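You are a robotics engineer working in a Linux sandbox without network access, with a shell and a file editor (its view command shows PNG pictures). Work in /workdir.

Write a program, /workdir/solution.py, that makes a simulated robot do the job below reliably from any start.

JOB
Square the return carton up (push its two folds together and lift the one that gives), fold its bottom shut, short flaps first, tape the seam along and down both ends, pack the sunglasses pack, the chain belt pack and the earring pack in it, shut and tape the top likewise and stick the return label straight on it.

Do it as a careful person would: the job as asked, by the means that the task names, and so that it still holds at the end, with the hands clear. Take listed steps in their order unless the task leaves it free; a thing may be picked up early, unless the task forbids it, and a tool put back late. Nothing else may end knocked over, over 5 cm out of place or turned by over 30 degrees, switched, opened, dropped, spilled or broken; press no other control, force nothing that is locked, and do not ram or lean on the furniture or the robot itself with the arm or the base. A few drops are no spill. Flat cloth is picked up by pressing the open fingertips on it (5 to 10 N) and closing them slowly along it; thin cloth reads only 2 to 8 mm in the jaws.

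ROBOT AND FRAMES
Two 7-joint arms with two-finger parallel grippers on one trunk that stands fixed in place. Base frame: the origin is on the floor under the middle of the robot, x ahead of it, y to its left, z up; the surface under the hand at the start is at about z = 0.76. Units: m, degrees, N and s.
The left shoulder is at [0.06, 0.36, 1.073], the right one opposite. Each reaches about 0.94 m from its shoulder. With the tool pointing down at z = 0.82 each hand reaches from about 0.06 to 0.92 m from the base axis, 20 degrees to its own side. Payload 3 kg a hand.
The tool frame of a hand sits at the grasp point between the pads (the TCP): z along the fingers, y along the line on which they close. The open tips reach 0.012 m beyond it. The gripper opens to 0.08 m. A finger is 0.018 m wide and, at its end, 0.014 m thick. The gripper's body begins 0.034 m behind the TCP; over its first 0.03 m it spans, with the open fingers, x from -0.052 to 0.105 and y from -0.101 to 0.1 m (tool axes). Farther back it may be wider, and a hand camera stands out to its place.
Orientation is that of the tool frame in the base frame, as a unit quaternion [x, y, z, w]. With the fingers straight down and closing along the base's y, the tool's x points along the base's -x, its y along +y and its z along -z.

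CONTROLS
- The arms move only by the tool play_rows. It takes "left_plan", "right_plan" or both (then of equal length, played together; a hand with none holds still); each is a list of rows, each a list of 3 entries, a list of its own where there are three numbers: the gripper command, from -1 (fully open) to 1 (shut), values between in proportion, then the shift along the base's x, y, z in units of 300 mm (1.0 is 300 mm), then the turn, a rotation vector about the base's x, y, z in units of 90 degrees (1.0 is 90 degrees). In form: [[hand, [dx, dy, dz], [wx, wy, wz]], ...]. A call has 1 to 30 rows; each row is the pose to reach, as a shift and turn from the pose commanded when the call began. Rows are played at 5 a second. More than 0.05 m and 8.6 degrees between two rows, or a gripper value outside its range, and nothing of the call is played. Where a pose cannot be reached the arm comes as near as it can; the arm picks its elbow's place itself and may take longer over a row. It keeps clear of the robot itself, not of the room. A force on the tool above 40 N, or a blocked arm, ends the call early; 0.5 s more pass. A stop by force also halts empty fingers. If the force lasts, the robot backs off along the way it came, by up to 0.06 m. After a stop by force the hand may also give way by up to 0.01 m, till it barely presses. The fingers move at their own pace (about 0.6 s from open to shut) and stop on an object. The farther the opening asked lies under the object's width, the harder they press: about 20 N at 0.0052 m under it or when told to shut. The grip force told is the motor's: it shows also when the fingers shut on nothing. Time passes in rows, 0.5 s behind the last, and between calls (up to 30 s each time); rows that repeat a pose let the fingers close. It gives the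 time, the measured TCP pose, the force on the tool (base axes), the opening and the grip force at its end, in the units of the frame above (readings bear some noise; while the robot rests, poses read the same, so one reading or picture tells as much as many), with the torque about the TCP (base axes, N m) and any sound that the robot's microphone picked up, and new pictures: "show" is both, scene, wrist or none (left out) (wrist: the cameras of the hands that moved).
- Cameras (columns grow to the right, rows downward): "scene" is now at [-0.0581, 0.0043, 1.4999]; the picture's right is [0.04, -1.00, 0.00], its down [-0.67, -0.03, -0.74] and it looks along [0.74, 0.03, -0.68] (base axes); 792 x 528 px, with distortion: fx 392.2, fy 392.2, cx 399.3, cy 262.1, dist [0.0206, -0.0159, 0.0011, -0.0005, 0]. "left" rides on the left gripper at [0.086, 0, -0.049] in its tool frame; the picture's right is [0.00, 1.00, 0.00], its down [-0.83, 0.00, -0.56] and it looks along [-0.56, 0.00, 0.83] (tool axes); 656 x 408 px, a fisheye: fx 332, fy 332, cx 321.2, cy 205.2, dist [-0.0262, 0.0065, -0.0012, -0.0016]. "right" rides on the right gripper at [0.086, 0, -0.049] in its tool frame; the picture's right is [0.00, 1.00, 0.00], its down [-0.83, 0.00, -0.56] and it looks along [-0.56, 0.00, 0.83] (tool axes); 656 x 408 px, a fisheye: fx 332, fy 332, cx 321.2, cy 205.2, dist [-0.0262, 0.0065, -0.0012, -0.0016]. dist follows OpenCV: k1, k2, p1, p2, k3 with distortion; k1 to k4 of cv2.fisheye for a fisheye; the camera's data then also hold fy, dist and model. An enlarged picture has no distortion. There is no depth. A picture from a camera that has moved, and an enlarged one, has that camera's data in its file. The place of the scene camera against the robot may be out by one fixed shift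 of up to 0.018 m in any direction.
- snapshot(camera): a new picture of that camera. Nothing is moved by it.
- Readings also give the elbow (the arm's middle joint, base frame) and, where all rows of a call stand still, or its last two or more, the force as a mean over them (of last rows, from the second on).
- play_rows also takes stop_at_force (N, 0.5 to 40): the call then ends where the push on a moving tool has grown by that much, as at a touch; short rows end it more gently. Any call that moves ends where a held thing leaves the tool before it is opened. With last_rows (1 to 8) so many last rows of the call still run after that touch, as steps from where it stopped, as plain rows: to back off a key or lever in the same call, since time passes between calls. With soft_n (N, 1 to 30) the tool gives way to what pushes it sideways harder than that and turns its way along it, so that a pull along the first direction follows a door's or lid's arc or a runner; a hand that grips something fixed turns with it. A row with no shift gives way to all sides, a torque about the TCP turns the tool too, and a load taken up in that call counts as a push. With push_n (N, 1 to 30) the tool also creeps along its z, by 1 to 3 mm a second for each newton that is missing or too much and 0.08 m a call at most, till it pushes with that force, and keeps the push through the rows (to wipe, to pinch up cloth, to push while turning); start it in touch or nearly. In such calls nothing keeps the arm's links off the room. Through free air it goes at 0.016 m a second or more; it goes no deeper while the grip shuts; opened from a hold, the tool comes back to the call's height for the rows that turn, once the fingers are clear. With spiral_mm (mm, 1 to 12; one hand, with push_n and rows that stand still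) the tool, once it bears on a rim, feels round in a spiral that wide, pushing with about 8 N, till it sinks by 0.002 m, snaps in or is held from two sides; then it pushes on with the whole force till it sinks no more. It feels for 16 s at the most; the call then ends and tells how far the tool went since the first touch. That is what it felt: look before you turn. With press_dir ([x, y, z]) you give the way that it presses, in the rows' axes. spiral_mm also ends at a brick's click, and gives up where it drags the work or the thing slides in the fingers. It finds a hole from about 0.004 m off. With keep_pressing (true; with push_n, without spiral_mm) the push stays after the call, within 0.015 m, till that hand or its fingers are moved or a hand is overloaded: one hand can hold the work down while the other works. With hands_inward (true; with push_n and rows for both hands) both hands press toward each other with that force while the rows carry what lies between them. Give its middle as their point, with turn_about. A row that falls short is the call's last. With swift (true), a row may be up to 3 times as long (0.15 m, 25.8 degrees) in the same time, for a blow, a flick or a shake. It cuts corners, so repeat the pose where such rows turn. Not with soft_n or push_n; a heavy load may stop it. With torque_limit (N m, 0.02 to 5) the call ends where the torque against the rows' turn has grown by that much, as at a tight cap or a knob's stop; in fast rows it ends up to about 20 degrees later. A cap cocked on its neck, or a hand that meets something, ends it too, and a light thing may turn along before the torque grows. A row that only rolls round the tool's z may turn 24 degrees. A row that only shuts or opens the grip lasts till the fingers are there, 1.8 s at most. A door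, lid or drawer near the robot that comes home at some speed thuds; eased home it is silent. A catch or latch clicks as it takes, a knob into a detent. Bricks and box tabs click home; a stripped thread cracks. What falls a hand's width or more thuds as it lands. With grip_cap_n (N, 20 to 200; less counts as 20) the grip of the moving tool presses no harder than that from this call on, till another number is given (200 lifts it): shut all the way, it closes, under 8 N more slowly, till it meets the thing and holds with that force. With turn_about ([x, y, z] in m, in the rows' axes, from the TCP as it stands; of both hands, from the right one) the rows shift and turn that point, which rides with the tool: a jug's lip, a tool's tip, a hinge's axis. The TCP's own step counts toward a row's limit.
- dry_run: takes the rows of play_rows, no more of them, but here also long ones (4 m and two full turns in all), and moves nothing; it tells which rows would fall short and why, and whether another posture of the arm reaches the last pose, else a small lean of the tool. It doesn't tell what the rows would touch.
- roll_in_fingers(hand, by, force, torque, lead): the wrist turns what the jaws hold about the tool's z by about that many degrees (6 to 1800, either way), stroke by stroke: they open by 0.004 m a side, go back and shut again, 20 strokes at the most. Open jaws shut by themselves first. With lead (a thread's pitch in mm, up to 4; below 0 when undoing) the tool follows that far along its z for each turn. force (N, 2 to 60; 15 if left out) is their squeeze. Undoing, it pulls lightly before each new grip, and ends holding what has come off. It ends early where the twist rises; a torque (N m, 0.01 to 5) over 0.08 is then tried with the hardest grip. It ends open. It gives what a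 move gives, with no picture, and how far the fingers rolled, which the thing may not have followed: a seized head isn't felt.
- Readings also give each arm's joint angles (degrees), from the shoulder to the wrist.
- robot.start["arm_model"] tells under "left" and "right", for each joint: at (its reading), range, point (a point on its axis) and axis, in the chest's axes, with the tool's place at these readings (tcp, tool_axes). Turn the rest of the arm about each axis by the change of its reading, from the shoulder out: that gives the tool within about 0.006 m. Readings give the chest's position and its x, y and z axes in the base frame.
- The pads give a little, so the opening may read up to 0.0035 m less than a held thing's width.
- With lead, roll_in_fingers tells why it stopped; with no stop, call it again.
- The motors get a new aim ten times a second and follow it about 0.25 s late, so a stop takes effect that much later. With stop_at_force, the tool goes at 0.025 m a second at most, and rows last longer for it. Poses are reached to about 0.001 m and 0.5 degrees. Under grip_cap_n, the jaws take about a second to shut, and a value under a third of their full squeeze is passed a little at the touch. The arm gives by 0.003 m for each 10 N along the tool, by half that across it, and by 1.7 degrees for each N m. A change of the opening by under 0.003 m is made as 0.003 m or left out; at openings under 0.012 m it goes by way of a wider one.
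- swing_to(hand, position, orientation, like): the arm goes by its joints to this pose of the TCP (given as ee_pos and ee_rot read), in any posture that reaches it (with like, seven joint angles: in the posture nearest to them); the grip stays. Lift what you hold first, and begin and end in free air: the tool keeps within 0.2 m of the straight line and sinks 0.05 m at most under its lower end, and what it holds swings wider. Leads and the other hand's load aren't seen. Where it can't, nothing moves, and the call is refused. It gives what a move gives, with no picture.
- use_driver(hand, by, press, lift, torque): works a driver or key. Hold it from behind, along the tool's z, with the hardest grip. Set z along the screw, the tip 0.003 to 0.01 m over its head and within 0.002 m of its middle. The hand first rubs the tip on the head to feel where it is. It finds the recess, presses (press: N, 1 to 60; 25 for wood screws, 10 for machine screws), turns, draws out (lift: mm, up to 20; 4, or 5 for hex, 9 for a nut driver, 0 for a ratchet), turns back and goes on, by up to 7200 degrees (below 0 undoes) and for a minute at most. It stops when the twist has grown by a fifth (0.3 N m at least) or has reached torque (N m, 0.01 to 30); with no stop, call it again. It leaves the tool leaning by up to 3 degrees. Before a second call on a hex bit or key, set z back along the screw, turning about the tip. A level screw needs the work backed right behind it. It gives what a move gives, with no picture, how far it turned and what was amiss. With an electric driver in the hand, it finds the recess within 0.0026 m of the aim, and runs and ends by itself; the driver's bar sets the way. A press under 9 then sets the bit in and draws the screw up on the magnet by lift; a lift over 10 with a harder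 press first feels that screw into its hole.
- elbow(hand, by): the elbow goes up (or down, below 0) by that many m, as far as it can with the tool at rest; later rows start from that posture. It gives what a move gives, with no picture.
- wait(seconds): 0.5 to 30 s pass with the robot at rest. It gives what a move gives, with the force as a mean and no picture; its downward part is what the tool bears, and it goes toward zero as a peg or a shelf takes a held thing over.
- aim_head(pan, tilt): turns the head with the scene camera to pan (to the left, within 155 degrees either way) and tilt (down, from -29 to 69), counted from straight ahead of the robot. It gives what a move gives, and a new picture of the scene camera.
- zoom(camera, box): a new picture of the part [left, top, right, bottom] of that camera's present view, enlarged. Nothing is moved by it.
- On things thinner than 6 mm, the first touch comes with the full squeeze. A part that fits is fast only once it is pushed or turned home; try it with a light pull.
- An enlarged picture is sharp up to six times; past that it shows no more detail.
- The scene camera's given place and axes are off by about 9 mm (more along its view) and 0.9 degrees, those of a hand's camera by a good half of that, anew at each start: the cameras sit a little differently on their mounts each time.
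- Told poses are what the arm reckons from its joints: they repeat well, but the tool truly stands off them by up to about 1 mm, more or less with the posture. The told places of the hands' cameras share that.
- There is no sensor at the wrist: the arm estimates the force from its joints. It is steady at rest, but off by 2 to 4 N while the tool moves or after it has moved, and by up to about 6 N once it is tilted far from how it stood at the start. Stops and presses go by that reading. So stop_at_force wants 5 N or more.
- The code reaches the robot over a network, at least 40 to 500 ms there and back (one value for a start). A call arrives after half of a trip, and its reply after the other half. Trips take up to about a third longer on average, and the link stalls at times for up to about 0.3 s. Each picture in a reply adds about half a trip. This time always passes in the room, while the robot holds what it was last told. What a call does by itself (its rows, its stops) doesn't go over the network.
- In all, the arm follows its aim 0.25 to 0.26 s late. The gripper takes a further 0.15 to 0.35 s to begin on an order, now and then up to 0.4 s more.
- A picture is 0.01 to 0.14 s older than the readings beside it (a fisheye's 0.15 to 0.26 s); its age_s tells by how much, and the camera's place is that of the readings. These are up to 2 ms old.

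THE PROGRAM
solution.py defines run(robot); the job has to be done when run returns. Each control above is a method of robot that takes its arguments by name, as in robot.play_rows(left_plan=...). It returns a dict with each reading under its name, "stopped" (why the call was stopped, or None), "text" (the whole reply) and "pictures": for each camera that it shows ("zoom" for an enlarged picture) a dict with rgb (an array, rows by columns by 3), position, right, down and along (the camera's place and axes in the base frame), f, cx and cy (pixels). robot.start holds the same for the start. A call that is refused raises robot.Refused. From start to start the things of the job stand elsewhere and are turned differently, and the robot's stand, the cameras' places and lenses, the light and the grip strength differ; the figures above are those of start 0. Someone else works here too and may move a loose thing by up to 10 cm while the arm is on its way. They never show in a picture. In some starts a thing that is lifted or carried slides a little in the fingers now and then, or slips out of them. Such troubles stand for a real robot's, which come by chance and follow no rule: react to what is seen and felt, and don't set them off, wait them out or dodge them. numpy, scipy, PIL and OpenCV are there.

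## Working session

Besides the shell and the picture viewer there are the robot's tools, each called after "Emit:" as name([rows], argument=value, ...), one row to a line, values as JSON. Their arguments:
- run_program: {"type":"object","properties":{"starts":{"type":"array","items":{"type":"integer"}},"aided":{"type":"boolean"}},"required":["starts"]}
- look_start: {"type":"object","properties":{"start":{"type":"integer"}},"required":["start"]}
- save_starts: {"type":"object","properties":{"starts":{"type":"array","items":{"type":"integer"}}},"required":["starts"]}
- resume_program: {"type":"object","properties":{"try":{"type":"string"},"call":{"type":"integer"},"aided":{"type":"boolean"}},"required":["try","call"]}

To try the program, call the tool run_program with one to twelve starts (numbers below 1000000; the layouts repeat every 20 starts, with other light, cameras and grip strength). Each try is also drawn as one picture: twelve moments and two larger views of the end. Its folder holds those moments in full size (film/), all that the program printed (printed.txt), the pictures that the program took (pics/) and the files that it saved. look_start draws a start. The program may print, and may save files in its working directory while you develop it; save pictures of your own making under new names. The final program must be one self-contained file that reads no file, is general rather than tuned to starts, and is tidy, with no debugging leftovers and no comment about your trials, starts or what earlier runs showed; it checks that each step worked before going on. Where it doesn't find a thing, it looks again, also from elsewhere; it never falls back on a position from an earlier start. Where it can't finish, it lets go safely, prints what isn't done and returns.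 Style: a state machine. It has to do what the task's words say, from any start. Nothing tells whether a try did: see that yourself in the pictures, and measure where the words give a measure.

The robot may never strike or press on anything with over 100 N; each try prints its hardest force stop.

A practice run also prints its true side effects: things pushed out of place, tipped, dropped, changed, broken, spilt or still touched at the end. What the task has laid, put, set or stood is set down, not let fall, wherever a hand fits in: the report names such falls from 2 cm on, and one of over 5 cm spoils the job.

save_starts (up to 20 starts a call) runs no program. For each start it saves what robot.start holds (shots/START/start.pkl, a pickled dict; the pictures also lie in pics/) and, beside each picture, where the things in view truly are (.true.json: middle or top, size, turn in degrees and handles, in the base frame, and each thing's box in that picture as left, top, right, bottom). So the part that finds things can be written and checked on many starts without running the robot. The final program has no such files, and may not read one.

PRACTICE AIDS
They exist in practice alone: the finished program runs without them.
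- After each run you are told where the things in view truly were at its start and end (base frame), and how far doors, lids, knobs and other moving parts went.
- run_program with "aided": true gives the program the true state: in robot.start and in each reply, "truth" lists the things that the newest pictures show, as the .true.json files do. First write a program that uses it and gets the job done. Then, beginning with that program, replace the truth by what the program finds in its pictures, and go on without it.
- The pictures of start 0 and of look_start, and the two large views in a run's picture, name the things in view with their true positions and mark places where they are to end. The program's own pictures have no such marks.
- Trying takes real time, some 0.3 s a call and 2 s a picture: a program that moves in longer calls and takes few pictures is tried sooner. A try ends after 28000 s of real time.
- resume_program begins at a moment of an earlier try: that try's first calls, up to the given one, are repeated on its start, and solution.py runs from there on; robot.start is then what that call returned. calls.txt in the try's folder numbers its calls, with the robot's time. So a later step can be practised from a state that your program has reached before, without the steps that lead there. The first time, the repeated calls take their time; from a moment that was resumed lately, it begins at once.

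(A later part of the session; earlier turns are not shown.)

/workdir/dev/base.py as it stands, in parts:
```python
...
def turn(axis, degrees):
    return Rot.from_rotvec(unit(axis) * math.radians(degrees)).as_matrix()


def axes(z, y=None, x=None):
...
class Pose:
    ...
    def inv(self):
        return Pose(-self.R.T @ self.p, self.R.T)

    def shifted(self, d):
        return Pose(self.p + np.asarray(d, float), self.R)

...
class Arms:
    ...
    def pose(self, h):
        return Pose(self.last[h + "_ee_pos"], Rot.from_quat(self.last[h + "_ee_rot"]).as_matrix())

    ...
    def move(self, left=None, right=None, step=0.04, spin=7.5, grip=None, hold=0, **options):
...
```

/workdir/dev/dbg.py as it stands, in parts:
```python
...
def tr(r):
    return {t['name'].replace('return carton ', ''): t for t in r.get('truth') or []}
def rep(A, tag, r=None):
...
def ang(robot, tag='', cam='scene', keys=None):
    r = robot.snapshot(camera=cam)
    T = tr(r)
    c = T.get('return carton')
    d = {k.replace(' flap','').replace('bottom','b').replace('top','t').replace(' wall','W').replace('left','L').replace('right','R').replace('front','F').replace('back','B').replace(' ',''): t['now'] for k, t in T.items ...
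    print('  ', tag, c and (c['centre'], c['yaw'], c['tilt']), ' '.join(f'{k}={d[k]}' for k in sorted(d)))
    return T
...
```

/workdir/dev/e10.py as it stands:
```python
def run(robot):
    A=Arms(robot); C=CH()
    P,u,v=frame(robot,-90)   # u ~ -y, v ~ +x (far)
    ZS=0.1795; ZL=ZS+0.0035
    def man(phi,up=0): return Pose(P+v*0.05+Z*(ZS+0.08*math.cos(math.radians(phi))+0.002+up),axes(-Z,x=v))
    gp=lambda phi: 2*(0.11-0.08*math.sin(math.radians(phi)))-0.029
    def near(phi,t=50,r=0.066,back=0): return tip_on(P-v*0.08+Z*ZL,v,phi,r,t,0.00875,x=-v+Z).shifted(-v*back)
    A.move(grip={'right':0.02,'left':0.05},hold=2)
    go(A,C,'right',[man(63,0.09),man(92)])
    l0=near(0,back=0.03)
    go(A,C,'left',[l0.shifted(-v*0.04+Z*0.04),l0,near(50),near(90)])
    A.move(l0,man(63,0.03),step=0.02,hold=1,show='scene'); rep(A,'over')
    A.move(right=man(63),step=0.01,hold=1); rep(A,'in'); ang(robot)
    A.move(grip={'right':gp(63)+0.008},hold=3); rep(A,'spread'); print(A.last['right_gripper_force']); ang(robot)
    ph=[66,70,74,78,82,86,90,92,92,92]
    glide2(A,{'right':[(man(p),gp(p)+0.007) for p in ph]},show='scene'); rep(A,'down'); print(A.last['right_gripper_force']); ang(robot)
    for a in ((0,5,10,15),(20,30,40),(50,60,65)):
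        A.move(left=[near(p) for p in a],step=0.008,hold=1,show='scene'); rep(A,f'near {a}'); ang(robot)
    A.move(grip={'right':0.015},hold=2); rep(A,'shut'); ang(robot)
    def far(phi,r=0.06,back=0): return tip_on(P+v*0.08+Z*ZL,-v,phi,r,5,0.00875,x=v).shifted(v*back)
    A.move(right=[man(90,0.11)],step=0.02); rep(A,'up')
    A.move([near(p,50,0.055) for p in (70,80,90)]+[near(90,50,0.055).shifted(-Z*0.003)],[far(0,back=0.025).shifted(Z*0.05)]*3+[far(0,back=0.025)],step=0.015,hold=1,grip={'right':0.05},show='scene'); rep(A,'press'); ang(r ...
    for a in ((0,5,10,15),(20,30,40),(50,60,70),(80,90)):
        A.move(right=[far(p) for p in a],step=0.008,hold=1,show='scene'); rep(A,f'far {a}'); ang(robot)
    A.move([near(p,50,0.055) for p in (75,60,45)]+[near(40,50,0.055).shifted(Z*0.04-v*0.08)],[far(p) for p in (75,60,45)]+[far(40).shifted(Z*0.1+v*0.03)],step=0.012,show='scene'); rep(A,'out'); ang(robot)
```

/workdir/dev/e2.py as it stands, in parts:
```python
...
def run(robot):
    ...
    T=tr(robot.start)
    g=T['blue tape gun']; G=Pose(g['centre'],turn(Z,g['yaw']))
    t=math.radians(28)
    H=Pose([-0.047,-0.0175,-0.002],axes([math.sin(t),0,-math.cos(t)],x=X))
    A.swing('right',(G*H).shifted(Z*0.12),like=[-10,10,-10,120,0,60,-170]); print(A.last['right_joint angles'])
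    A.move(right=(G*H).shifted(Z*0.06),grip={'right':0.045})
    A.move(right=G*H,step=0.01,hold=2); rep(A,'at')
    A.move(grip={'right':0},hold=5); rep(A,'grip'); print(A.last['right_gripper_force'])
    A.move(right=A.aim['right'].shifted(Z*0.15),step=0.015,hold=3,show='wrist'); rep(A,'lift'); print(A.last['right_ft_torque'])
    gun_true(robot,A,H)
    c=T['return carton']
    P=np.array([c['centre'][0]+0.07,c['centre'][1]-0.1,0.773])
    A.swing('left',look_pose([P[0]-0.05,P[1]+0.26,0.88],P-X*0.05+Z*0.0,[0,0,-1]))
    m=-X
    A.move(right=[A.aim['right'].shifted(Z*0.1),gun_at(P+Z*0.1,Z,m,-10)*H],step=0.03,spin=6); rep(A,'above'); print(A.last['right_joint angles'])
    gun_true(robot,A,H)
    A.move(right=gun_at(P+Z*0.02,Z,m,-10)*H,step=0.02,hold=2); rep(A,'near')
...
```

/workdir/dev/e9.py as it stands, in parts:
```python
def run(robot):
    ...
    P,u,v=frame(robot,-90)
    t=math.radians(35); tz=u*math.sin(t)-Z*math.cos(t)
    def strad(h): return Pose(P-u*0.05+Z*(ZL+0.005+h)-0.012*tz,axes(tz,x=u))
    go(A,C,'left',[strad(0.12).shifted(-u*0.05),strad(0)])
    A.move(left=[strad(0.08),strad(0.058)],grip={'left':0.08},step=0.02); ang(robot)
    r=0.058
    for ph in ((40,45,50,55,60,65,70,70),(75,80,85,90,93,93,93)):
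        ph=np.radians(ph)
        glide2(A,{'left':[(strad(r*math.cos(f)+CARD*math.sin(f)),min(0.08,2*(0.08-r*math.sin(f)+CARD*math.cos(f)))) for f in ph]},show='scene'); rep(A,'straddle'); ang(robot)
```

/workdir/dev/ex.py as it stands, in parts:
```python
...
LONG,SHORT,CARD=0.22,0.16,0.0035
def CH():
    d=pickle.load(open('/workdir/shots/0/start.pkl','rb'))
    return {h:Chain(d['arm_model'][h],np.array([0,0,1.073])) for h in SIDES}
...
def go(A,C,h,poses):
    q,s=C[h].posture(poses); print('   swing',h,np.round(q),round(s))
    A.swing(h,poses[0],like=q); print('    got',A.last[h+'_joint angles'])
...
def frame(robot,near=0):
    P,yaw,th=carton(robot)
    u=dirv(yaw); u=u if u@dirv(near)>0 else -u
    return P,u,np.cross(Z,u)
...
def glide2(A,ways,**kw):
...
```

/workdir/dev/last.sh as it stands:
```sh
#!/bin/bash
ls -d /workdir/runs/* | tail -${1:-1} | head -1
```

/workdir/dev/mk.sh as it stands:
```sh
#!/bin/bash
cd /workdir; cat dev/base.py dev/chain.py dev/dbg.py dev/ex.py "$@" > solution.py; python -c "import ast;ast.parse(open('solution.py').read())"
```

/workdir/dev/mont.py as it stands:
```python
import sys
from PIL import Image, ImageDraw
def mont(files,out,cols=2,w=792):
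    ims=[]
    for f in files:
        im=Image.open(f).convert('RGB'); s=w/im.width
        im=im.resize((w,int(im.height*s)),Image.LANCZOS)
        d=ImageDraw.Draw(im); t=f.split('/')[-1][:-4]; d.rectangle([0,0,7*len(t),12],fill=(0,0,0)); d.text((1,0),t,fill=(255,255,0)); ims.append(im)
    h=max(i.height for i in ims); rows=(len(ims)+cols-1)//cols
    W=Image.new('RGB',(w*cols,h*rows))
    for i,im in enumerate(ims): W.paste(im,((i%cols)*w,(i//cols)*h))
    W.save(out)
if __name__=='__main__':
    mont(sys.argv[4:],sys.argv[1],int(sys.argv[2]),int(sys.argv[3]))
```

View /workdir/runs/020_start4/film.png

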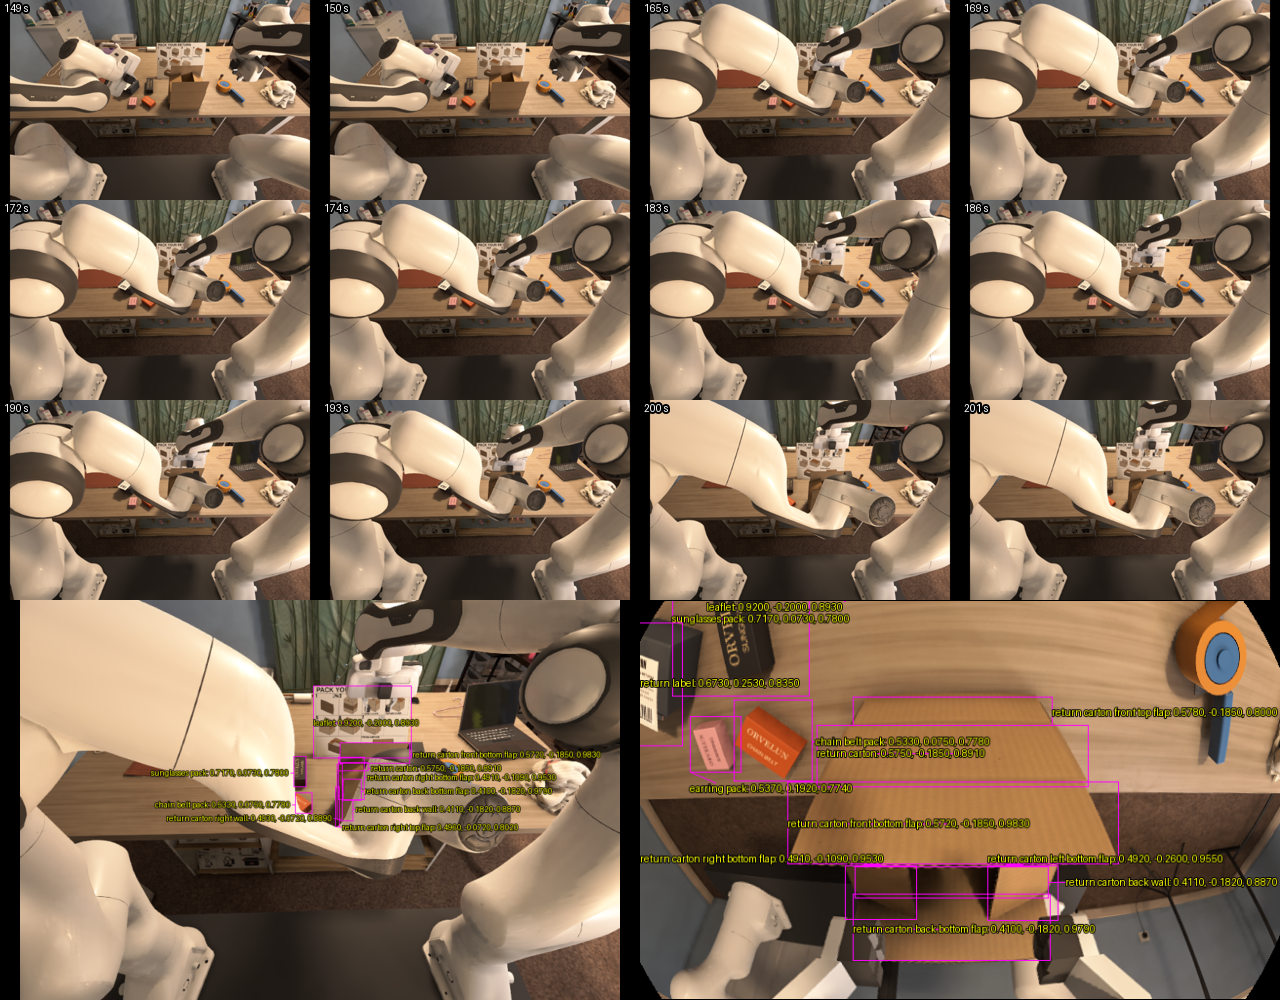

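```bash
cd /workdir
cat > dev/e11.py <<'EOF'
def run(robot):
    A=Arms(robot); C=CH()
    P,u,v=frame(robot,-90)   # u ~ -y, v ~ +x (far)
    ZS=0.1795; ZL=ZS+0.0035
    def hol(phi,up=0):
        f=math.radians(phi)
        return Pose(P+v*0.05+Z*(ZS+0.078*math.cos(f)+CARD*math.sin(f)+0.012+up),axes(-Z,x=v))
    gp=lambda phi: min(0.08,2*(0.11-0.074*math.sin(math.radians(phi))))
    def pinch(e,s,phi,d=0.018,r=0.068,p=10):
        f=math.radians(phi); p=math.radians(p)
        er=-s*v*math.sin(f)+Z*math.cos(f); n=s*v*math.cos(f)+Z*math.sin(f)
        return Pose(P+e*u*(0.11-d)+s*v*0.08+Z*ZL+r*er+n*CARD/2,axes(-e*u*math.cos(p)-er*math.sin(p),x=er))
    A.move(grip={'right':0.08,'left':0.035},hold=2)
    go(A,C,'right',[hol(63,0.09),hol(95)])
    go(A,C,'left',[pinch(-1,-1,0,d=-0.06).shifted(Z*0.03),pinch(-1,-1,0),pinch(-1,-1,35),pinch(-1,-1,70)])
    A.move(pinch(-1,-1,0),hol(63,0.02),step=0.02,hold=1,show='scene'); rep(A,'over')
    A.move(grip={'left':0},hold=2); rep(A,'pinch'); ang(robot)
    ph=[62,66,70,74,78,82,86,90,94,94]
    glide2(A,{'right':[(hol(p),gp(p)) for p in ph]},show='scene'); rep(A,'down'); ang(robot)
    for a in ((0,5,10,15),(20,30,40),(50,60),(65,70)):
        A.move(left=[pinch(-1,-1,p) for p in a],step=0.008,spin=5,hold=1,show='scene'); rep(A,f'near {a}'); print(A.last['left_ft_torque']); ang(robot)
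    A.move(left=[pinch(-1,-1,p) for p in (60,50,40,33)],step=0.008,spin=5); A.move(grip={'left':0.03},hold=2); rep(A,'open'); ang(robot)
    A.move(left=pinch(-1,-1,33,d=-0.06),right=hol(90,0.12),step=0.02); rep(A,'out')
    P,u,v=frame(robot,-90)
    A.move(right=A.aim['right'].shifted(u*0.15),grip={'right':0.035})
    go(A,C,'right',[pinch(1,1,0,d=-0.06).shifted(Z*0.03),pinch(1,1,0),pinch(1,1,35),pinch(1,1,70)])
    A.move(right=pinch(1,1,0),step=0.02,hold=1,show='scene'); rep(A,'over')
    A.move(grip={'right':0},hold=2); rep(A,'pinch'); ang(robot)
    for a in ((0,5,10,15),(20,30,40),(50,60),(65,70)):
        A.move(right=[pinch(1,1,p) for p in a],step=0.008,spin=5,hold=1,show='scene'); rep(A,f'far {a}'); print(A.last['right_ft_torque']); ang(robot)
    A.move(right=[pinch(1,1,p) for p in (60,50,40,33)],step=0.008,spin=5); A.move(grip={'right':0.03},hold=2); rep(A,'open'); ang(robot)
    A.move(right=pinch(1,1,33,d=-0.08),step=0.02,show='both'); rep(A,'out'); ang(robot)
EOF
dev/mk.sh dev/e11.py
```

```text
(no output)
```

Emit:
resume_program(try="runs/017_start4", call=82, aided=true)

```text
start 4: the program ran to its end; ended at 220 s after 40 calls; force stops 0; side effects: none; picture: runs/021_start4/film.png
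truly, at the start (base frame, m): return carton middle [0.576, -0.169, 0.762], turned -93.0 degrees; sunglasses pack middle [0.717, 0.073, 0.78], turned -89.0 degrees; return carton inside top [0.531, -0.167, 0.843], turned -93.0 degrees; chain belt pack middle [0.533, 0.075, 0.778], turned 137.0 degrees; earring pack middle [0.537, 0.192, 0.774], turned -92.0 degrees; return label middle [0.673, 0.253, 0.835], turned -119.0 degrees; return carton back wall middle [0.567, -0.329, 0.771], turned to 178.0 degrees (shut 90.0, open 0.0); return carton back top flap middle [0.659, -0.334, 0.771], turned to 0.0 degrees (shut 90.0, open 0.0); return carton back bottom flap middle [0.476, -0.324, 0.771], turned to 0.0 degrees (shut 90.0, open 0.0); return carton right bottom flap middle [0.478, -0.354, 0.765], turned to -0.0 degrees (shut 90.0, open 0.0); return carton front top flap middle [0.667, -0.174, 0.762], turned to 0.0 degrees (shut 90.0, open 0.0); return carton left wall middle [0.577, -0.139, 0.768], turned to 2.0 degrees (shut 90.0, open 0.0); blue tape gun middle [0.654, -0.563, 0.789], turned 19.0 degrees; return carton front bottom flap middle [0.484, -0.164, 0.762], turned to 0.0 degrees (shut 90.0, open 0.0); return carton left top flap middle [0.664, -0.144, 0.768], turned to 0.0 degrees (shut 90.0, open 0.0); return carton left bottom flap middle [0.49, -0.135, 0.768], turned to 0.0 degrees (shut 90.0, open 0.0)
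truly, at the end (base frame, m): return carton middle [0.635, -0.192, 0.891], turned 89.0 degrees; sunglasses pack middle [0.717, 0.073, 0.78], turned -89.0 degrees; return carton inside top [0.553, -0.191, 0.936], turned 89.0 degrees; chain belt pack middle [0.533, 0.075, 0.778], turned 137.0 degrees; earring pack middle [0.537, 0.192, 0.774], turned -92.0 degrees; return label middle [0.673, 0.253, 0.835], turned -119.0 degrees; return carton right bottom flap middle [0.553, -0.119, 0.942], turned to 84.8 degrees (shut 90.0, open 0.0); return carton right wall middle [0.554, -0.079, 0.891], turned to 89.7 degrees (shut 90.0, open 0.0); return carton left bottom flap middle [0.552, -0.262, 0.941], turned to 85.6 degrees (shut 90.0, open 0.0); return carton left wall middle [0.551, -0.303, 0.891], turned to 89.7 degrees (shut 90.0, open 0.0); return carton back bottom flap middle [0.489, -0.19, 0.978], turned to 27.0 degrees (shut 90.0, open 0.0); return carton front bottom flap middle [0.613, -0.192, 0.977], turned to 32.2 degrees (shut 90.0, open 0.0); return carton back wall middle [0.471, -0.19, 0.891], turned to 90.3 degrees (shut 90.0, open 0.0); return carton right top flap middle [0.554, -0.079, 0.804], turned to -0.0 degrees (shut 90.0, open 0.0); return carton left top flap middle [0.551, -0.303, 0.804], turned to -0.0 degrees (shut 90.0, open 0.0); return carton back top flap middle [0.471, -0.19, 0.8], turned to 0.6 degrees (shut 90.0, open 0.0)
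truly, parts that move: return carton back wall turns from 90 (shut) to 0 (open) degrees: 178 at the start, 90.1 to 178 on the way, 90.3 at the end; return carton back top flap turns from 90 (shut) to 0 (open) degrees: 0 at the start, 0 to 10.1 on the way, 0.6 at the end; return carton back bottom flap turns from 90 (shut) to 0 (open) degrees: 0 at the start, -0.1 to 68.9 on the way, 27 at the end; return carton right bottom flap turns from 90 (shut) to 0 (open) degrees: -0 at the start, -0 to 91.2 on the way, 84.8 at the end; return carton front top flap turns from 90 (shut) to 0 (open) degrees: 0 at the start, 0 to 0 on the way, 0 at the end; return carton left wall turns from 90 (shut) to 0 (open) degrees: 2 at the start, 2 to 89.9 on the way, 89.7 at the end; return carton front bottom flap turns from 90 (shut) to 0 (open) degrees: 0 at the start, -1.4 to 68.2 on the way, 32.2 at the end; return carton left top flap turns from 90 (shut) to 0 (open) degrees: 0 at the start, 0 to 0 on the way, -0 at the end
.8 Lb=91.4 Lt=-0.0 RW=87.8 Rb=91.2 Rt=-0.0
open t=183.5 rt=57 | l [0.506 -0.095 1.001] F[0.4 0.1 1.3] o0.0304 | r [0.600 -0.187 0.951] F[-0.7 1.5 2.5] o0.0738
    ([0.632, -0.191, 0.891], 90.0, 90) BW=92.4 Bb=32.8 Bt=0.2 Fb=-1.4 LW=87.6 Lb=91.1 Lt=-0.0 RW=87.6 Rb=90.8 Rt=-0.0
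out t=186.5 rt=61 | l [0.506 -0.017 1.001] F[-1.1 0.5 0.9] o0.0304 | r [0.600 -0.187 1.076] F[-1.0 2.1 0.6] o0.0738
    ([0.632, -0.191, 0.891], 90.0, 90) BW=92.4 Bb=32.6 Bt=0.3 Fb=-1.4 LW=87.6 Lb=81.7 Lt=-0.0 RW=87.6 Rb=88.4 Rt=-0.0
   swing right [-24.  23.   4. 108.  68.  97.  46.] 29
    got [-22.8, 23.4, 2.6, 108.1, 68.1, 97.6, 45.4]
over t=197.5 rt=71 | l [0.506 -0.017 1.001] F[1.1 -0.1 -0.2] o0.0304 | r [0.633 -0.280 1.010] F[-1.6 -1.0 1.1] o0.0348
pinch t=199.8 rt=74 | l [0.506 -0.017 1.001] F[1.0 0.0 -0.1] o0.0304 | r [0.632 -0.280 1.011] F[-2.0 -1.1 1.4] o0.0034
    ([0.632, -0.191, 0.891], 90.0, 90) BW=92.4 Bb=32.6 Bt=0.3 Fb=-0.0 LW=87.6 Lb=81.7 Lt=-0.0 RW=87.6 Rb=88.4 Rt=-0.0
far (0, 5, 10, 15) t=202.4 rt=81 | l [0.506 -0.017 1.001] F[1.1 0.0 0.0] o0.0304 | r [0.615 -0.279 1.009] F[-0.2 0.7 3.3] o0.0036
[0.24, 0.35, -0.13]
    ([0.632, -0.191, 0.892], 89.0, 90) BW=91.0 Bb=26.1 Bt=1.7 Fb=12.9 LW=89.0 Lb=82.2 Lt=-0.0 RW=89.0 Rb=85.8 Rt=-0.0
far (20, 30, 40) t=205.4 rt=87 | l [0.506 -0.017 1.001] F[1.1 -0.2 0.1] o0.0304 | r [0.589 -0.278 1.003] F[0.9 0.6 21.4] o0.0075
[0.0, 0.45, 0.14]
    ([0.622, -0.189, 0.892], 89.0, 90) BW=90.1 Bb=25.1 Bt=8.9 Fb=26.9 LW=89.9 Lb=83.8 Lt=-0.0 RW=89.9 Rb=84.0 Rt=-0.0
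far (50, 60) t=208.2 rt=93 | l [0.506 -0.017 1.001] F[0.9 0.0 0.2] o0.0304 | r [0.573 -0.280 0.979] F[-0.6 0.6 1.4] o0.0034
[0.1, 0.29, 0.13]
    ([0.633, -0.192, 0.893], 89.0, 91) BW=91.0 Bb=27.0 Bt=0.7 Fb=58.1 LW=89.0 Lb=88.3 Lt=-0.0 RW=89.0 Rb=87.1 Rt=-0.0
far (65, 70) t=210.7 rt=98 | l [0.506 -0.017 1.001] F[0.9 0.2 0.7] o0.0304 | r [0.567 -0.280 0.969] F[-0.7 -1.0 1.2] o0.0034
[0.11, 0.34, 0.22]
    ([0.633, -0.192, 0.894], 89.0, 91) BW=91.3 Bb=27.0 Bt=0.2 Fb=68.2 LW=88.7 Lb=88.9 Lt=-0.0 RW=88.7 Rb=87.9 Rt=-0.0
open t=216.0 rt=108 | l [0.506 -0.017 1.001] F[0.7 -0.2 0.6] o0.0304 | r [0.595 -0.280 1.001] F[-2.2 -0.4 0.7] o0.0304
    ([0.635, -0.192, 0.891], 89.0, 90) BW=90.3 Bb=27.0 Bt=0.6 Fb=32.2 LW=89.7 Lb=85.6 Lt=-0.0 RW=89.7 Rb=84.8 Rt=-0.0
out t=218.6 rt=112 | l [0.506 -0.017 1.001] F[0.9 0.2 0.6] o0.0304 | r [0.595 -0.378 1.001] F[-1.5 0.9 0.8] o0.0304
    ([0.635, -0.192, 0.891], 89.0, 90) BW=90.3 Bb=27.0 Bt=0.6 Fb=32.2 LW=89.7 Lb=85.6 Lt=-0.0 RW=89.7 Rb=84.8 Rt=-0.0
```

```bash
cd /workdir; head -24 $(dev/last.sh)/printed.txt | cut -c1-330
```

```text
    ([0.632, -0.191, 0.891], 90.0, 90) BW=92.7 Bb=-0.1 Bt=0.1 Fb=-1.4 LW=87.3 Lb=62.7 Lt=-0.0 RW=87.3 Rb=65.5 Rt=-0.0
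   swing right [   7.    3.   11.  113.   -1.   64. -162.] 30
    got [8.4, 3.2, 9.6, 113.3, -0.9, 63.8, -161.8]
   swing left [  7.   1.  21. 139. 105.  64.  39.] 12
    got [13.7, 1.3, 14.0, 138.9, 105.3, 64.3, 38.7]
over t=161.3 rt=11 | l [0.469 -0.095 1.011] F[0.6 -0.9 1.9] o0.0350 | r [0.600 -0.187 1.010] F[-0.6 1.5 -0.2] o0.0800
pinch t=163.5 rt=14 | l [0.469 -0.095 1.011] F[0.7 -0.9 2.1] o0.0034 | r [0.600 -0.187 1.010] F[-0.6 1.5 -0.2] o0.0800
    ([0.632, -0.191, 0.891], 90.0, 90) BW=92.5 Bb=0.2 Bt=0.1 Fb=-1.4 LW=87.5 Lb=62.7 Lt=-0.0 RW=87.5 Rb=65.5 Rt=-0.0
down t=167.1 rt=22 | l [0.469 -0.095 1.011] F[0.8 -0.7 2.0] o0.0034 | r [0.600 -0.187 0.951] F[0.9 0.6 4.2] o0.0735
    ([0.632, -0.191, 0.891], 90.0, 90) BW=92.4 Bb=0.3 Bt=0.1 Fb=-1.4 LW=87.6 Lb=90.9 Lt=-0.0 RW=87.6 Rb=90.7 Rt=-0.0
near (0, 5, 10, 15) t=169.9 rt=29 | l [0.486 -0.095 1.009] F[-2.4 -1.3 2.7] o0.0034 | r [0.600 -0.187 0.951] F[2.3 1.1 3.9] o0.0737
[0.28, -0.09, 0.19]
    ([0.632, -0.191, 0.891], 90.0, 90) BW=92.4 Bb=14.4 Bt=0.1 Fb=-1.4 LW=87.6 Lb=90.8 Lt=-0.0 RW=87.6 Rb=90.5 Rt=-0.0
near (20, 30, 40) t=172.9 rt=37 | l [0.512 -0.095 0.996] F[-0.4 -0.1 2.1] o0.0034 | r [0.600 -0.187 0.951] F[0.9 1.0 3.7] o0.0738
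[-0.1, -0.14, 0.43]
    ([0.632, -0.191, 0.891], 90.0, 90) BW=92.3 Bb=39.3 Bt=0.2 Fb=-1.4 LW=87.7 Lb=91.0 Lt=-0.0 RW=87.7 Rb=90.7 Rt=-0.0
near (50, 60) t=175.7 rt=43 | l [0.528 -0.096 0.978] F[-2.2 0.8 2.2] o0.0034 | r [0.600 -0.187 0.951] F[0.9 1.1 2.6] o0.0738
[0.05, 0.0, 0.28]
    ([0.632, -0.191, 0.891], 90.0, 90) BW=92.2 Bb=59.3 Bt=0.2 Fb=-1.4 LW=87.8 Lb=91.2 Lt=-0.0 RW=87.8 Rb=90.9 Rt=-0.0
near (65, 70) t=178.2 rt=48 | l [0.533 -0.096 0.968] F[-3.5 1.4 2.1] o0.0034 | r [0.600 -0.187 0.951] F[2.0 1.1 2.0] o0.0738
[-0.02, -0.15, 0.71]
    ([0.632, -0.191, 0.891], 90.0, 89) BW=92.2 Bb=68.9 Bt=0.2 Fb=-1.4 LW=87.8 Lb=91.4 Lt=-0.0 RW=87.8 Rb=91.2 Rt=-0.0
open t=183.5 rt=57 | l [0.506 -0.095 1.001] F[0.4 0.1 1.3] o0.0304 | r [0.600 -0.187 0.951] F[-0.7 1.5 2.5] o0.0738
    ([0.632, -0.191, 0.891], 90.0, 90) BW=92.4 Bb=32.8 Bt=0.2 Fb=-1.4 LW=87.6 Lb=91.1 Lt=-0.0 RW=87.6 Rb=90.8 Rt=-0.0
```

```bash
cd /workdir
for r in runs/00[2-9]*; do echo $r $(ls $r/pics | grep -c zoom) $(grep -c gun_at $r/solution.py); done; ls pics | head -50
```

```text
runs/002_start3 10 0
runs/003_start3 22 0
runs/004_start4 0 0
runs/005_start4 0 0
runs/006_start4 0 0
runs/007_start4 0 0
runs/008_start4 22 11
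runs/009_start4 12 9
a.png
b.png
sc0.png
sc1.png
sc2.png
sc3.png
sc4.png
```

```bash
cd /workdir; ls runs/009_start4/pics | grep png | tr '\n' ' '; python dev/mont.py pics/a.png 2 640 $(ls runs/009_start4/pics/*zoom*.png | head -6)
```

```text
000_left.png 000_right.png 000_scene.png 007_right.png 008_scene.png 012_scene.png 014_left.png 018_zoom.png 023_zoom.png 024_scene.png 027_zoom.png 029_scene.png 031_zoom.png 034_zoom.png 036_zoom.png 037_scene.png 
```

View /workdir/pics/a.png

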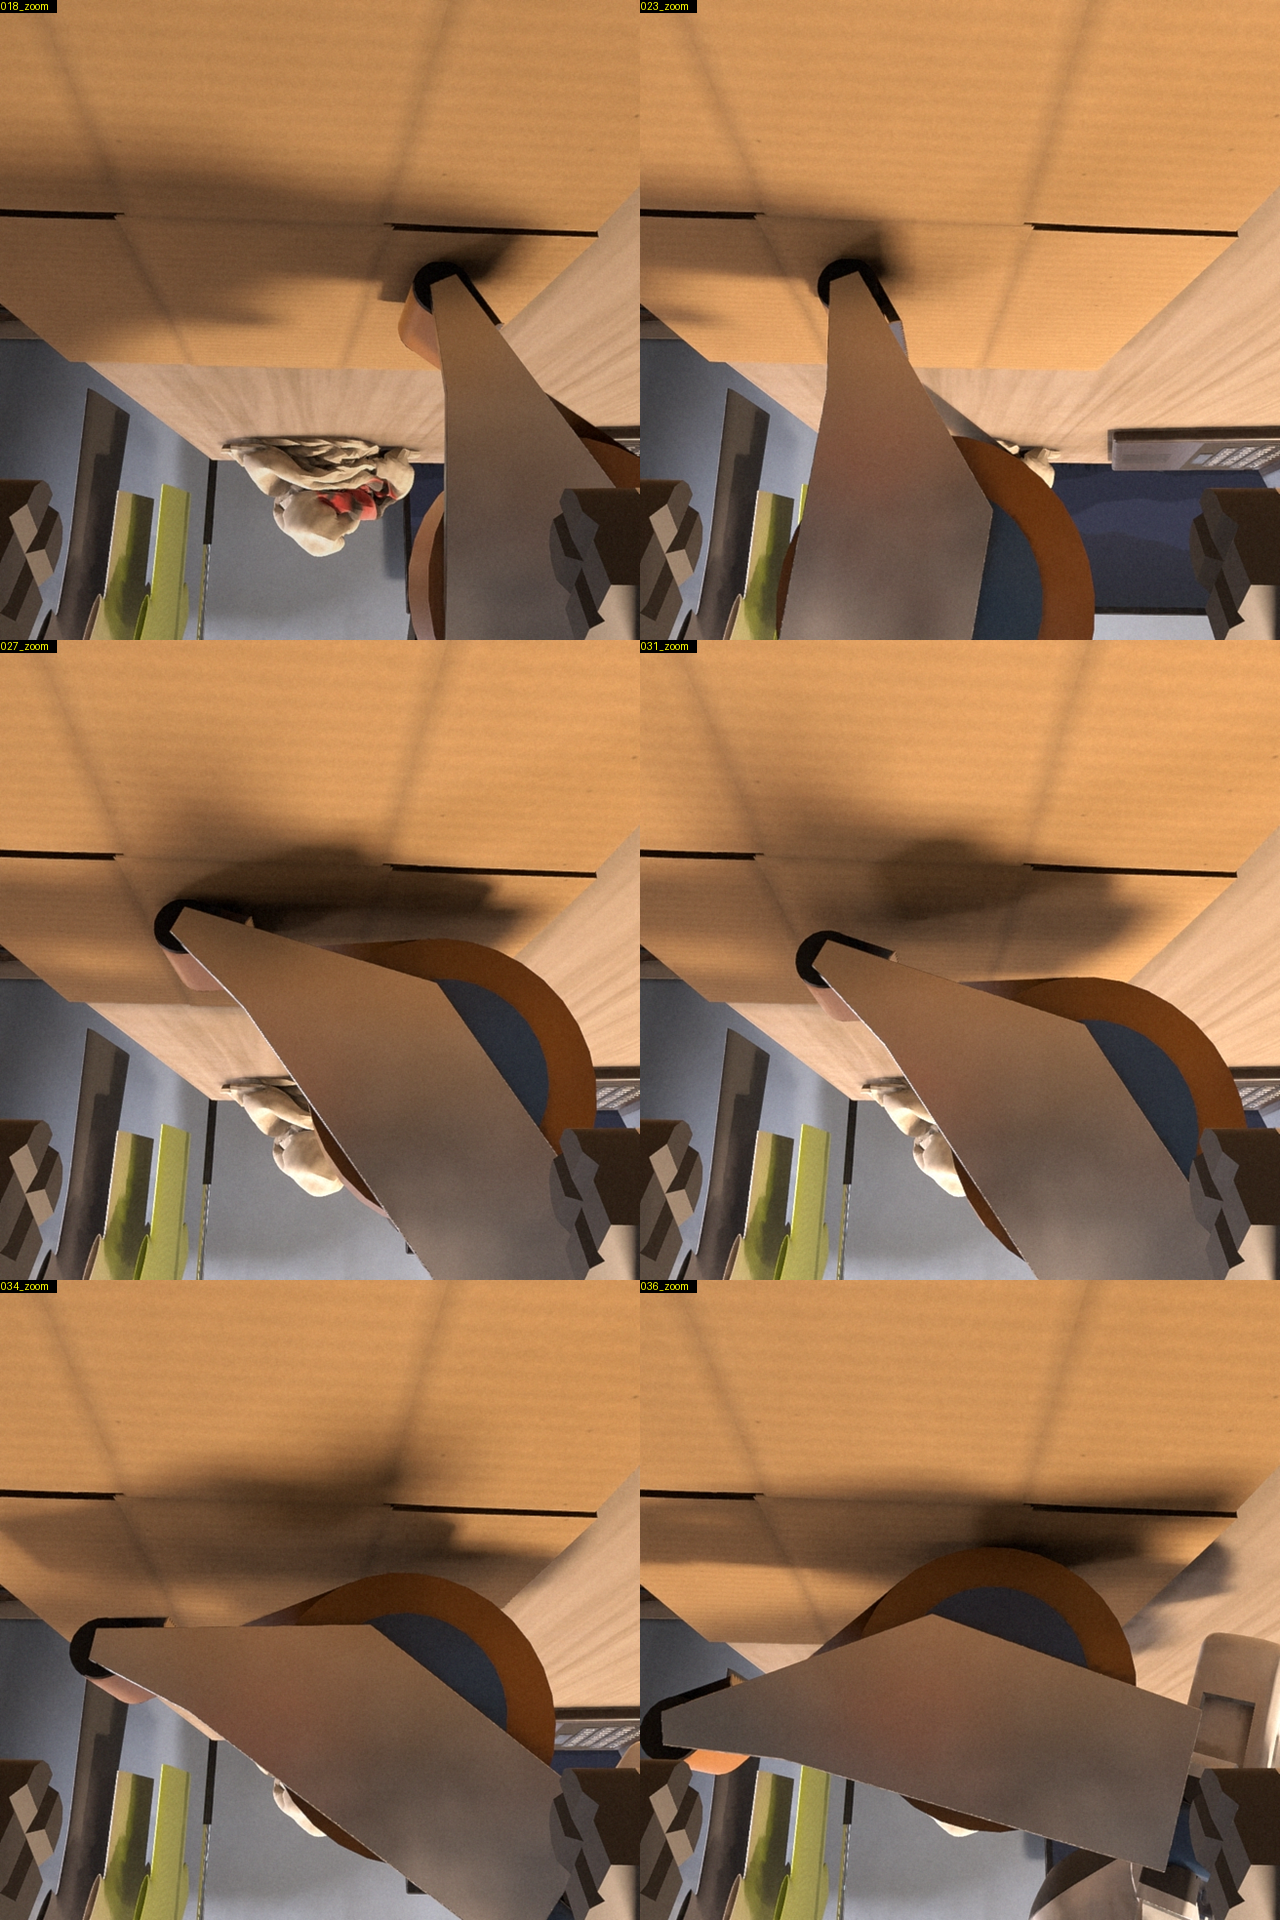

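```bash
cd /workdir; cat >> dev/ex.py <<'EOF'
ROLLER=np.array([0.140,-0.051,0]); RR=0.0125
HG=Pose([-0.047,-0.0175,-0.002],axes([math.sin(math.radians(28)),0,-math.cos(math.radians(28))],x=X))
def gun_c(c,m,al):
    """roller centre c, travel m along the top, handle leaning al degrees ahead of the vertical"""
    a=math.radians(al)
    xg=-math.cos(a)*Z-math.sin(a)*m; yg=math.sin(a)*Z-math.cos(a)*m
    R=np.stack([xg,yg,np.cross(xg,yg)],1)
    return Pose(np.array(c)-R@ROLLER,R)
def gun_true(robot,A,H=HG):
    g=tr(robot.snapshot(camera='scene')).get('blue tape gun')
    if g:
        Gi=(A.pose('right')*H.inv()).inv()
        print('   gun off centre',np.round(Gi*g['centre'],4),'handle',np.round(Gi*g['handles'][0]-[-0.0935,-0.0175,0],4),g['tilt'])
EOF
cat > dev/e12.py <<'EOF'
def run(robot):
    A=Arms(robot); C=CH()
    P,u,v=frame(robot,-90)   # u ~ -y, v ~ +x (far)
    ZS=0.1795; ZL=ZS+0.0035
    def hol(phi,up=0):
        f=math.radians(phi)
        return Pose(P+v*0.05+Z*(ZS+0.078*math.cos(f)+CARD*math.sin(f)+0.012+up),axes(-Z,x=v))
    gp=lambda phi: min(0.08,2*(0.11-0.074*math.sin(math.radians(phi))))
    def pinch(e,s,phi,d=0.018,r=0.068,p=10):
        f=math.radians(phi); p=math.radians(p)
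        er=-s*v*math.sin(f)+Z*math.cos(f); n=s*v*math.cos(f)+Z*math.sin(f)
        return Pose(P+e*u*(0.11-d)+s*v*0.08+Z*ZL+r*er+n*CARD/2,axes(-e*u*math.cos(p)-er*math.sin(p),x=er))
    A.move(grip={'right':0.08,'left':0.035},hold=2)
    go(A,C,'right',[hol(63,0.09),hol(95)])
    go(A,C,'left',[pinch(-1,-1,0,d=-0.06).shifted(Z*0.03),pinch(-1,-1,0),pinch(-1,-1,35),pinch(-1,-1,70)])
    A.move(pinch(-1,-1,0),hol(63,0.02),step=0.02,hold=1)
    A.move(grip={'left':0},hold=2)
    ph=[62,66,70,74,78,82,86,90,94,94]
    glide2(A,{'right':[(hol(p),gp(p)) for p in ph]})
    A.move(left=[pinch(-1,-1,p) for p in range(0,61,10)],step=0.012,spin=5,hold=1); rep(A,'near')
    A.move(right=[hol(90,0.12),hol(90,0.12).shifted(u*0.15)],step=0.03); rep(A,'out'); ang(robot)
    A.move(grip={'right':0.035})
    go(A,C,'right',[pinch(1,1,0,d=-0.06).shifted(Z*0.03),pinch(1,1,0),pinch(1,1,35),pinch(1,1,70)])
    A.move(right=pinch(1,1,0),step=0.02,hold=1)
    A.move(grip={'right':0},hold=2)
    A.move(right=[pinch(1,1,p) for p in range(0,61,10)],step=0.012,spin=5,hold=1); rep(A,'far'); ang(robot)
    both=lambda a,**k: ([pinch(-1,-1,p,**k) for p in a],[pinch(1,1,p,**k) for p in a])
    A.move(*both((65,70,73)),step=0.012,spin=5,hold=1); rep(A,'both'); ang(robot)
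    A.move(*both((60,50,40,35)),step=0.012,spin=5); A.move(grip={'left':0.03,'right':0.03},hold=2)
    A.move(*both((35,),d=-0.08),step=0.03); rep(A,'out')
    P,u,v=frame(robot,-90)
    t=math.radians(50); tz=u*math.sin(t)-Z*math.cos(t)
    def strad(phi,up=0,r=0.066):
        f=math.radians(phi)
        return Pose(P-u*0.05+Z*(ZL+r*math.cos(f)+CARD*math.sin(f)+0.00875*math.sin(t)+up)-0.012*tz,axes(tz,x=u)), min(0.08,2*(0.08-r*math.sin(f)+CARD*math.cos(f)))
    A.move(left=[A.aim['left'].shifted(Z*0.07),strad(35,0.05)[0].shifted(-u*0.05),strad(35,0.025)[0]],grip={'left':0.08})
    glide2(A,{'left':[strad(p) for p in (25,30,35,40,45,50,55,60,65,70,75,80,85,90,90,90)]}); rep(A,'straddle'); ang(robot)
    A.move(left=strad(90,-0.004)[0],hold=2); rep(A,'press'); T=ang(robot)
    A.move(right=A.aim['right'].shifted(u*0.08+Z*0.1),grip={'right':0.045})
    g=tr(robot.snapshot(camera='scene'))['blue tape gun']; G=Pose(g['centre'],turn(Z,g['yaw']))
    go(A,C,'right',[(G*HG).shifted(Z*0.12),G*HG])
    A.move(right=[(G*HG).shifted(Z*0.03),G*HG],step=0.015,hold=2); rep(A,'at')
    A.move(grip={'right':0},hold=5); rep(A,'grip')
    A.move(right=A.aim['right'].shifted(Z*0.15),step=0.015,hold=3,show='both'); rep(A,'lift'); gun_true(robot,A)
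    print(P,u)
EOF
dev/mk.sh dev/e12.py
```

```text
(no output)
```

Emit:
resume_program(try="runs/017_start4", call=82, aided=true)

```text
start 4: the program crashed; ended at 212 s after 29 calls; force stops 0; side effects: return carton back bottom is still touched; return carton front bottom is still touched; picture: runs/022_start4/film.png
truly, at the start (base frame, m): return carton middle [0.576, -0.169, 0.762], turned -93.0 degrees; sunglasses pack middle [0.717, 0.073, 0.78], turned -89.0 degrees; return carton inside top [0.531, -0.167, 0.843], turned -93.0 degrees; chain belt pack middle [0.533, 0.075, 0.778], turned 137.0 degrees; earring pack middle [0.537, 0.192, 0.774], turned -92.0 degrees; return label middle [0.673, 0.253, 0.835], turned -119.0 degrees; return carton back wall middle [0.567, -0.329, 0.771], turned to 178.0 degrees (shut 90.0, open 0.0); return carton back top flap middle [0.659, -0.334, 0.771], turned to 0.0 degrees (shut 90.0, open 0.0); return carton back bottom flap middle [0.476, -0.324, 0.771], turned to 0.0 degrees (shut 90.0, open 0.0); return carton right bottom flap middle [0.478, -0.354, 0.765], turned to -0.0 degrees (shut 90.0, open 0.0); return carton front top flap middle [0.667, -0.174, 0.762], turned to 0.0 degrees (shut 90.0, open 0.0); return carton left wall middle [0.577, -0.139, 0.768], turned to 2.0 degrees (shut 90.0, open 0.0); blue tape gun middle [0.654, -0.563, 0.789], turned 19.0 degrees; return carton front bottom flap middle [0.484, -0.164, 0.762], turned to 0.0 degrees (shut 90.0, open 0.0); return carton left top flap middle [0.664, -0.144, 0.768], turned to 0.0 degrees (shut 90.0, open 0.0); return carton left bottom flap middle [0.49, -0.135, 0.768], turned to 0.0 degrees (shut 90.0, open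 0.0)
truly, at the end (base frame, m): return carton middle [0.632, -0.191, 0.891], turned 90.0 degrees; sunglasses pack middle [0.717, 0.073, 0.78], turned -89.0 degrees; return carton inside top [0.55, -0.191, 0.936], turned 90.0 degrees; chain belt pack middle [0.533, 0.075, 0.778], turned 137.0 degrees; earring pack middle [0.537, 0.192, 0.774], turned -92.0 degrees; return label middle [0.673, 0.253, 0.835], turned -119.0 degrees; return carton right bottom flap middle [0.548, -0.117, 0.938], turned to 89.7 degrees (shut 90.0, open 0.0); return carton back bottom flap middle [0.509, -0.185, 0.943], turned to 89.1 degrees (shut 90.0, open 0.0); return carton front bottom flap middle [0.591, -0.191, 0.943], turned to 89.0 degrees (shut 90.0, open 0.0); return carton right wall middle [0.55, -0.076, 0.891], turned to 87.6 degrees (shut 90.0, open 0.0); return carton back wall middle [0.468, -0.185, 0.891], turned to 92.4 degrees (shut 90.0, open 0.0); return carton left bottom flap middle [0.551, -0.259, 0.938], turned to 89.7 degrees (shut 90.0, open 0.0); return carton right top flap middle [0.55, -0.076, 0.804], turned to -0.0 degrees (shut 90.0, open 0.0); return carton left wall middle [0.55, -0.3, 0.891], turned to 87.6 degrees (shut 90.0, open 0.0); return carton back top flap middle [0.469, -0.185, 0.8], turned to 1.1 degrees (shut 90.0, open 0.0); return carton front top flap middle [0.631, -0.191, 0.8], turned to 0.8 degrees (shut 90.0, open 0.0)
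truly, parts that move: return carton back wall turns from 90 (shut) to 0 (open) degrees: 178 at the start, 92.3 to 178 on the way, 92.4 at the end; return carton back top flap turns from 90 (shut) to 0 (open) degrees: 0 at the start, 0 to 1.1 on the way, 1.1 at the end; return carton back bottom flap turns from 90 (shut) to 0 (open) degrees: 0 at the start, -0.1 to 89.1 on the way, 89.1 at the end; return carton right bottom flap turns from 90 (shut) to 0 (open) degrees: -0 at the start, -0 to 90.8 on the way, 89.7 at the end; return carton front top flap turns from 90 (shut) to 0 (open) degrees: 0 at the start, 0 to 0.8 on the way, 0.8 at the end; return carton left wall turns from 90 (shut) to 0 (open) degrees: 2 at the start, 2 to 87.7 on the way, 87.6 at the end; return carton front bottom flap turns from 90 (shut) to 0 (open) degrees: 0 at the start, -1.4 to 89 on the way, 89 at the end; return carton left top flap turns from 90 (shut) to 0 (open) degrees: 0 at the start, 0 to 0 on the way, -0 at the end
    ([0.632, -0.191, 0.891], 90.0, 90) BW=92.7 Bb=-0.1 Bt=0.1 Fb=-1.4 LW=87.3 Lb=62.7 Lt=-0.0 RW=87.3 Rb=65.5 Rt=-0.0
   swing right [   7.    3.   11.  113.   -1.   64. -162.] 30
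    got [8.5, 3.2, 9.5, 113.3, -0.7, 63.7, -161.5]
   swing left [  7.   1.  21. 139. 105.  64.  39.] 12
    got [15.5, 1.4, 12.2, 138.9, 105.6, 64.6, 38.7]
near t=169.8 rt=28 | l [0.528 -0.095 0.979] F[0.0 -1.1 1.1] o0.0034 | r [0.600 -0.188 0.951] F[0.0 0.3 3.2] o0.0738
out t=172.8 rt=34 | l [0.528 -0.095 0.979] F[-0.2 -0.5 3.7] o0.0034 | r [0.600 -0.338 1.076] F[0.0 0.6 -0.3] o0.0738
    ([0.632, -0.192, 0.891], 90.0, 89) BW=92.4 Bb=58.9 Bt=0.2 Fb=-1.4 LW=87.6 Lb=86.4 Lt=-0.0 RW=87.6 Rb=89.0 Rt=-0.0
   swing right [-24.  23.   4. 108.  68.  97.  46.] 29
    got [-22.4, 23.6, 2.2, 107.8, 68.0, 97.7, 45.7]
far t=189.6 rt=68 | l [0.528 -0.095 0.979] F[0.2 -0.3 0.1] o0.0034 | r [0.572 -0.279 0.979] F[-1.3 -0.1 1.7] o0.0036
    ([0.632, -0.192, 0.892], 90.0, 90) BW=92.4 Bb=59.0 Bt=0.2 Fb=58.2 LW=87.6 Lb=89.0 Lt=-0.0 RW=87.6 Rb=89.0 Rt=-0.0
both t=192.0 rt=73 | l [0.534 -0.095 0.965] F[-1.0 1.5 3.1] o0.0036 | r [0.566 -0.279 0.966] F[-0.1 -0.2 5.0] o0.0036
    ([0.632, -0.192, 0.892], 90.0, 90) BW=92.4 Bb=71.1 Bt=0.3 Fb=70.1 LW=87.6 Lb=89.2 Lt=-0.0 RW=87.6 Rb=89.2 Rt=-0.0
out t=198.8 rt=84 | l [0.508 0.003 1.000] F[-0.2 1.7 1.4] o0.0304 | r [0.592 -0.377 1.000] F[-2.0 -0.4 1.7] o0.0304
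    ([0.632, -0.192, 0.891], 90.0, 90) BW=92.3 Bb=34.5 Bt=0.7 Fb=34.8 LW=87.7 Lb=88.4 Lt=-0.0 RW=87.7 Rb=88.4 Rt=-0.0
straddle t=206.8 rt=93 | l [0.551 -0.129 0.964] F[-0.6 -0.4 9.3] o0.0289 | r [0.592 -0.377 1.000] F[-1.0 -0.4 1.2] o0.0304
    ([0.632, -0.191, 0.891], 90.0, 90) BW=92.4 Bb=85.5 Bt=1.1 Fb=85.2 LW=87.6 Lb=89.6 Lt=-0.0 RW=87.6 Rb=89.6 Rt=-0.0
press t=209.0 rt=96 | l [0.551 -0.129 0.960] F[-0.4 1.0 8.3] o0.0289 | r [0.592 -0.377 1.000] F[-1.1 -0.4 1.1] o0.0304
    ([0.632, -0.191, 0.891], 90.0, 90) BW=92.4 Bb=88.7 Bt=1.1 Fb=88.6 LW=87.6 Lb=89.7 Lt=-0.0 RW=87.6 Rb=89.7 Rt=-0.0
Traceback (most recent call last):
  File "solution.py", line 371, in run
    g=tr(robot.snapshot(camera='scene'))['blue tape gun']; G=Pose(g['centre'],turn(Z,g['yaw']))
      ~~~~~~~~~~~~~~~~~~~~~~~~~~~~~~~~~~^^^^^^^^^^^^^^^^^
KeyError: 'blue tape gun'
```

```bash
cd /workdir; head -12 $(dev/last.sh)/printed.txt | cut -c1-330; tail -3 $(dev/last.sh)/calls.txt; ls $(dev/last.sh)/pics | grep png | tail -5
```

```text
    ([0.632, -0.191, 0.891], 90.0, 90) BW=92.7 Bb=-0.1 Bt=0.1 Fb=-1.4 LW=87.3 Lb=62.7 Lt=-0.0 RW=87.3 Rb=65.5 Rt=-0.0
   swing right [   7.    3.   11.  113.   -1.   64. -162.] 30
    got [8.5, 3.2, 9.5, 113.3, -0.7, 63.7, -161.5]
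   swing left [  7.   1.  21. 139. 105.  64.  39.] 12
    got [15.5, 1.4, 12.2, 138.9, 105.6, 64.6, 38.7]
near t=169.8 rt=28 | l [0.528 -0.095 0.979] F[0.0 -1.1 1.1] o0.0034 | r [0.600 -0.188 0.951] F[0.0 0.3 3.2] o0.0738
out t=172.8 rt=34 | l [0.528 -0.095 0.979] F[-0.2 -0.5 3.7] o0.0034 | r [0.600 -0.338 1.076] F[0.0 0.6 -0.3] o0.0738
    ([0.632, -0.192, 0.891], 90.0, 89) BW=92.4 Bb=58.9 Bt=0.2 Fb=-1.4 LW=87.6 Lb=86.4 Lt=-0.0 RW=87.6 Rb=89.0 Rt=-0.0
   swing right [-24.  23.   4. 108.  68.  97.  46.] 29
    got [-22.4, 23.6, 2.2, 107.8, 68.0, 97.7, 45.7]
far t=189.6 rt=68 | l [0.528 -0.095 0.979] F[0.2 -0.3 0.1] o0.0034 | r [0.572 -0.279 0.979] F[-1.3 -0.1 1.7] o0.0036
    ([0.632, -0.192, 0.892], 90.0, 90) BW=92.4 Bb=59.0 Bt=0.2 Fb=58.2 LW=87.6 Lb=89.0 Lt=-0.0 RW=87.6 Rb=89.0 Rt=-0.0
109 209.4 s snapshot
110 211.4 s play_rows
111 211.8 s snapshot
132_scene.png
136_scene.png
139_scene.png
141_scene.png
143_scene.png
```

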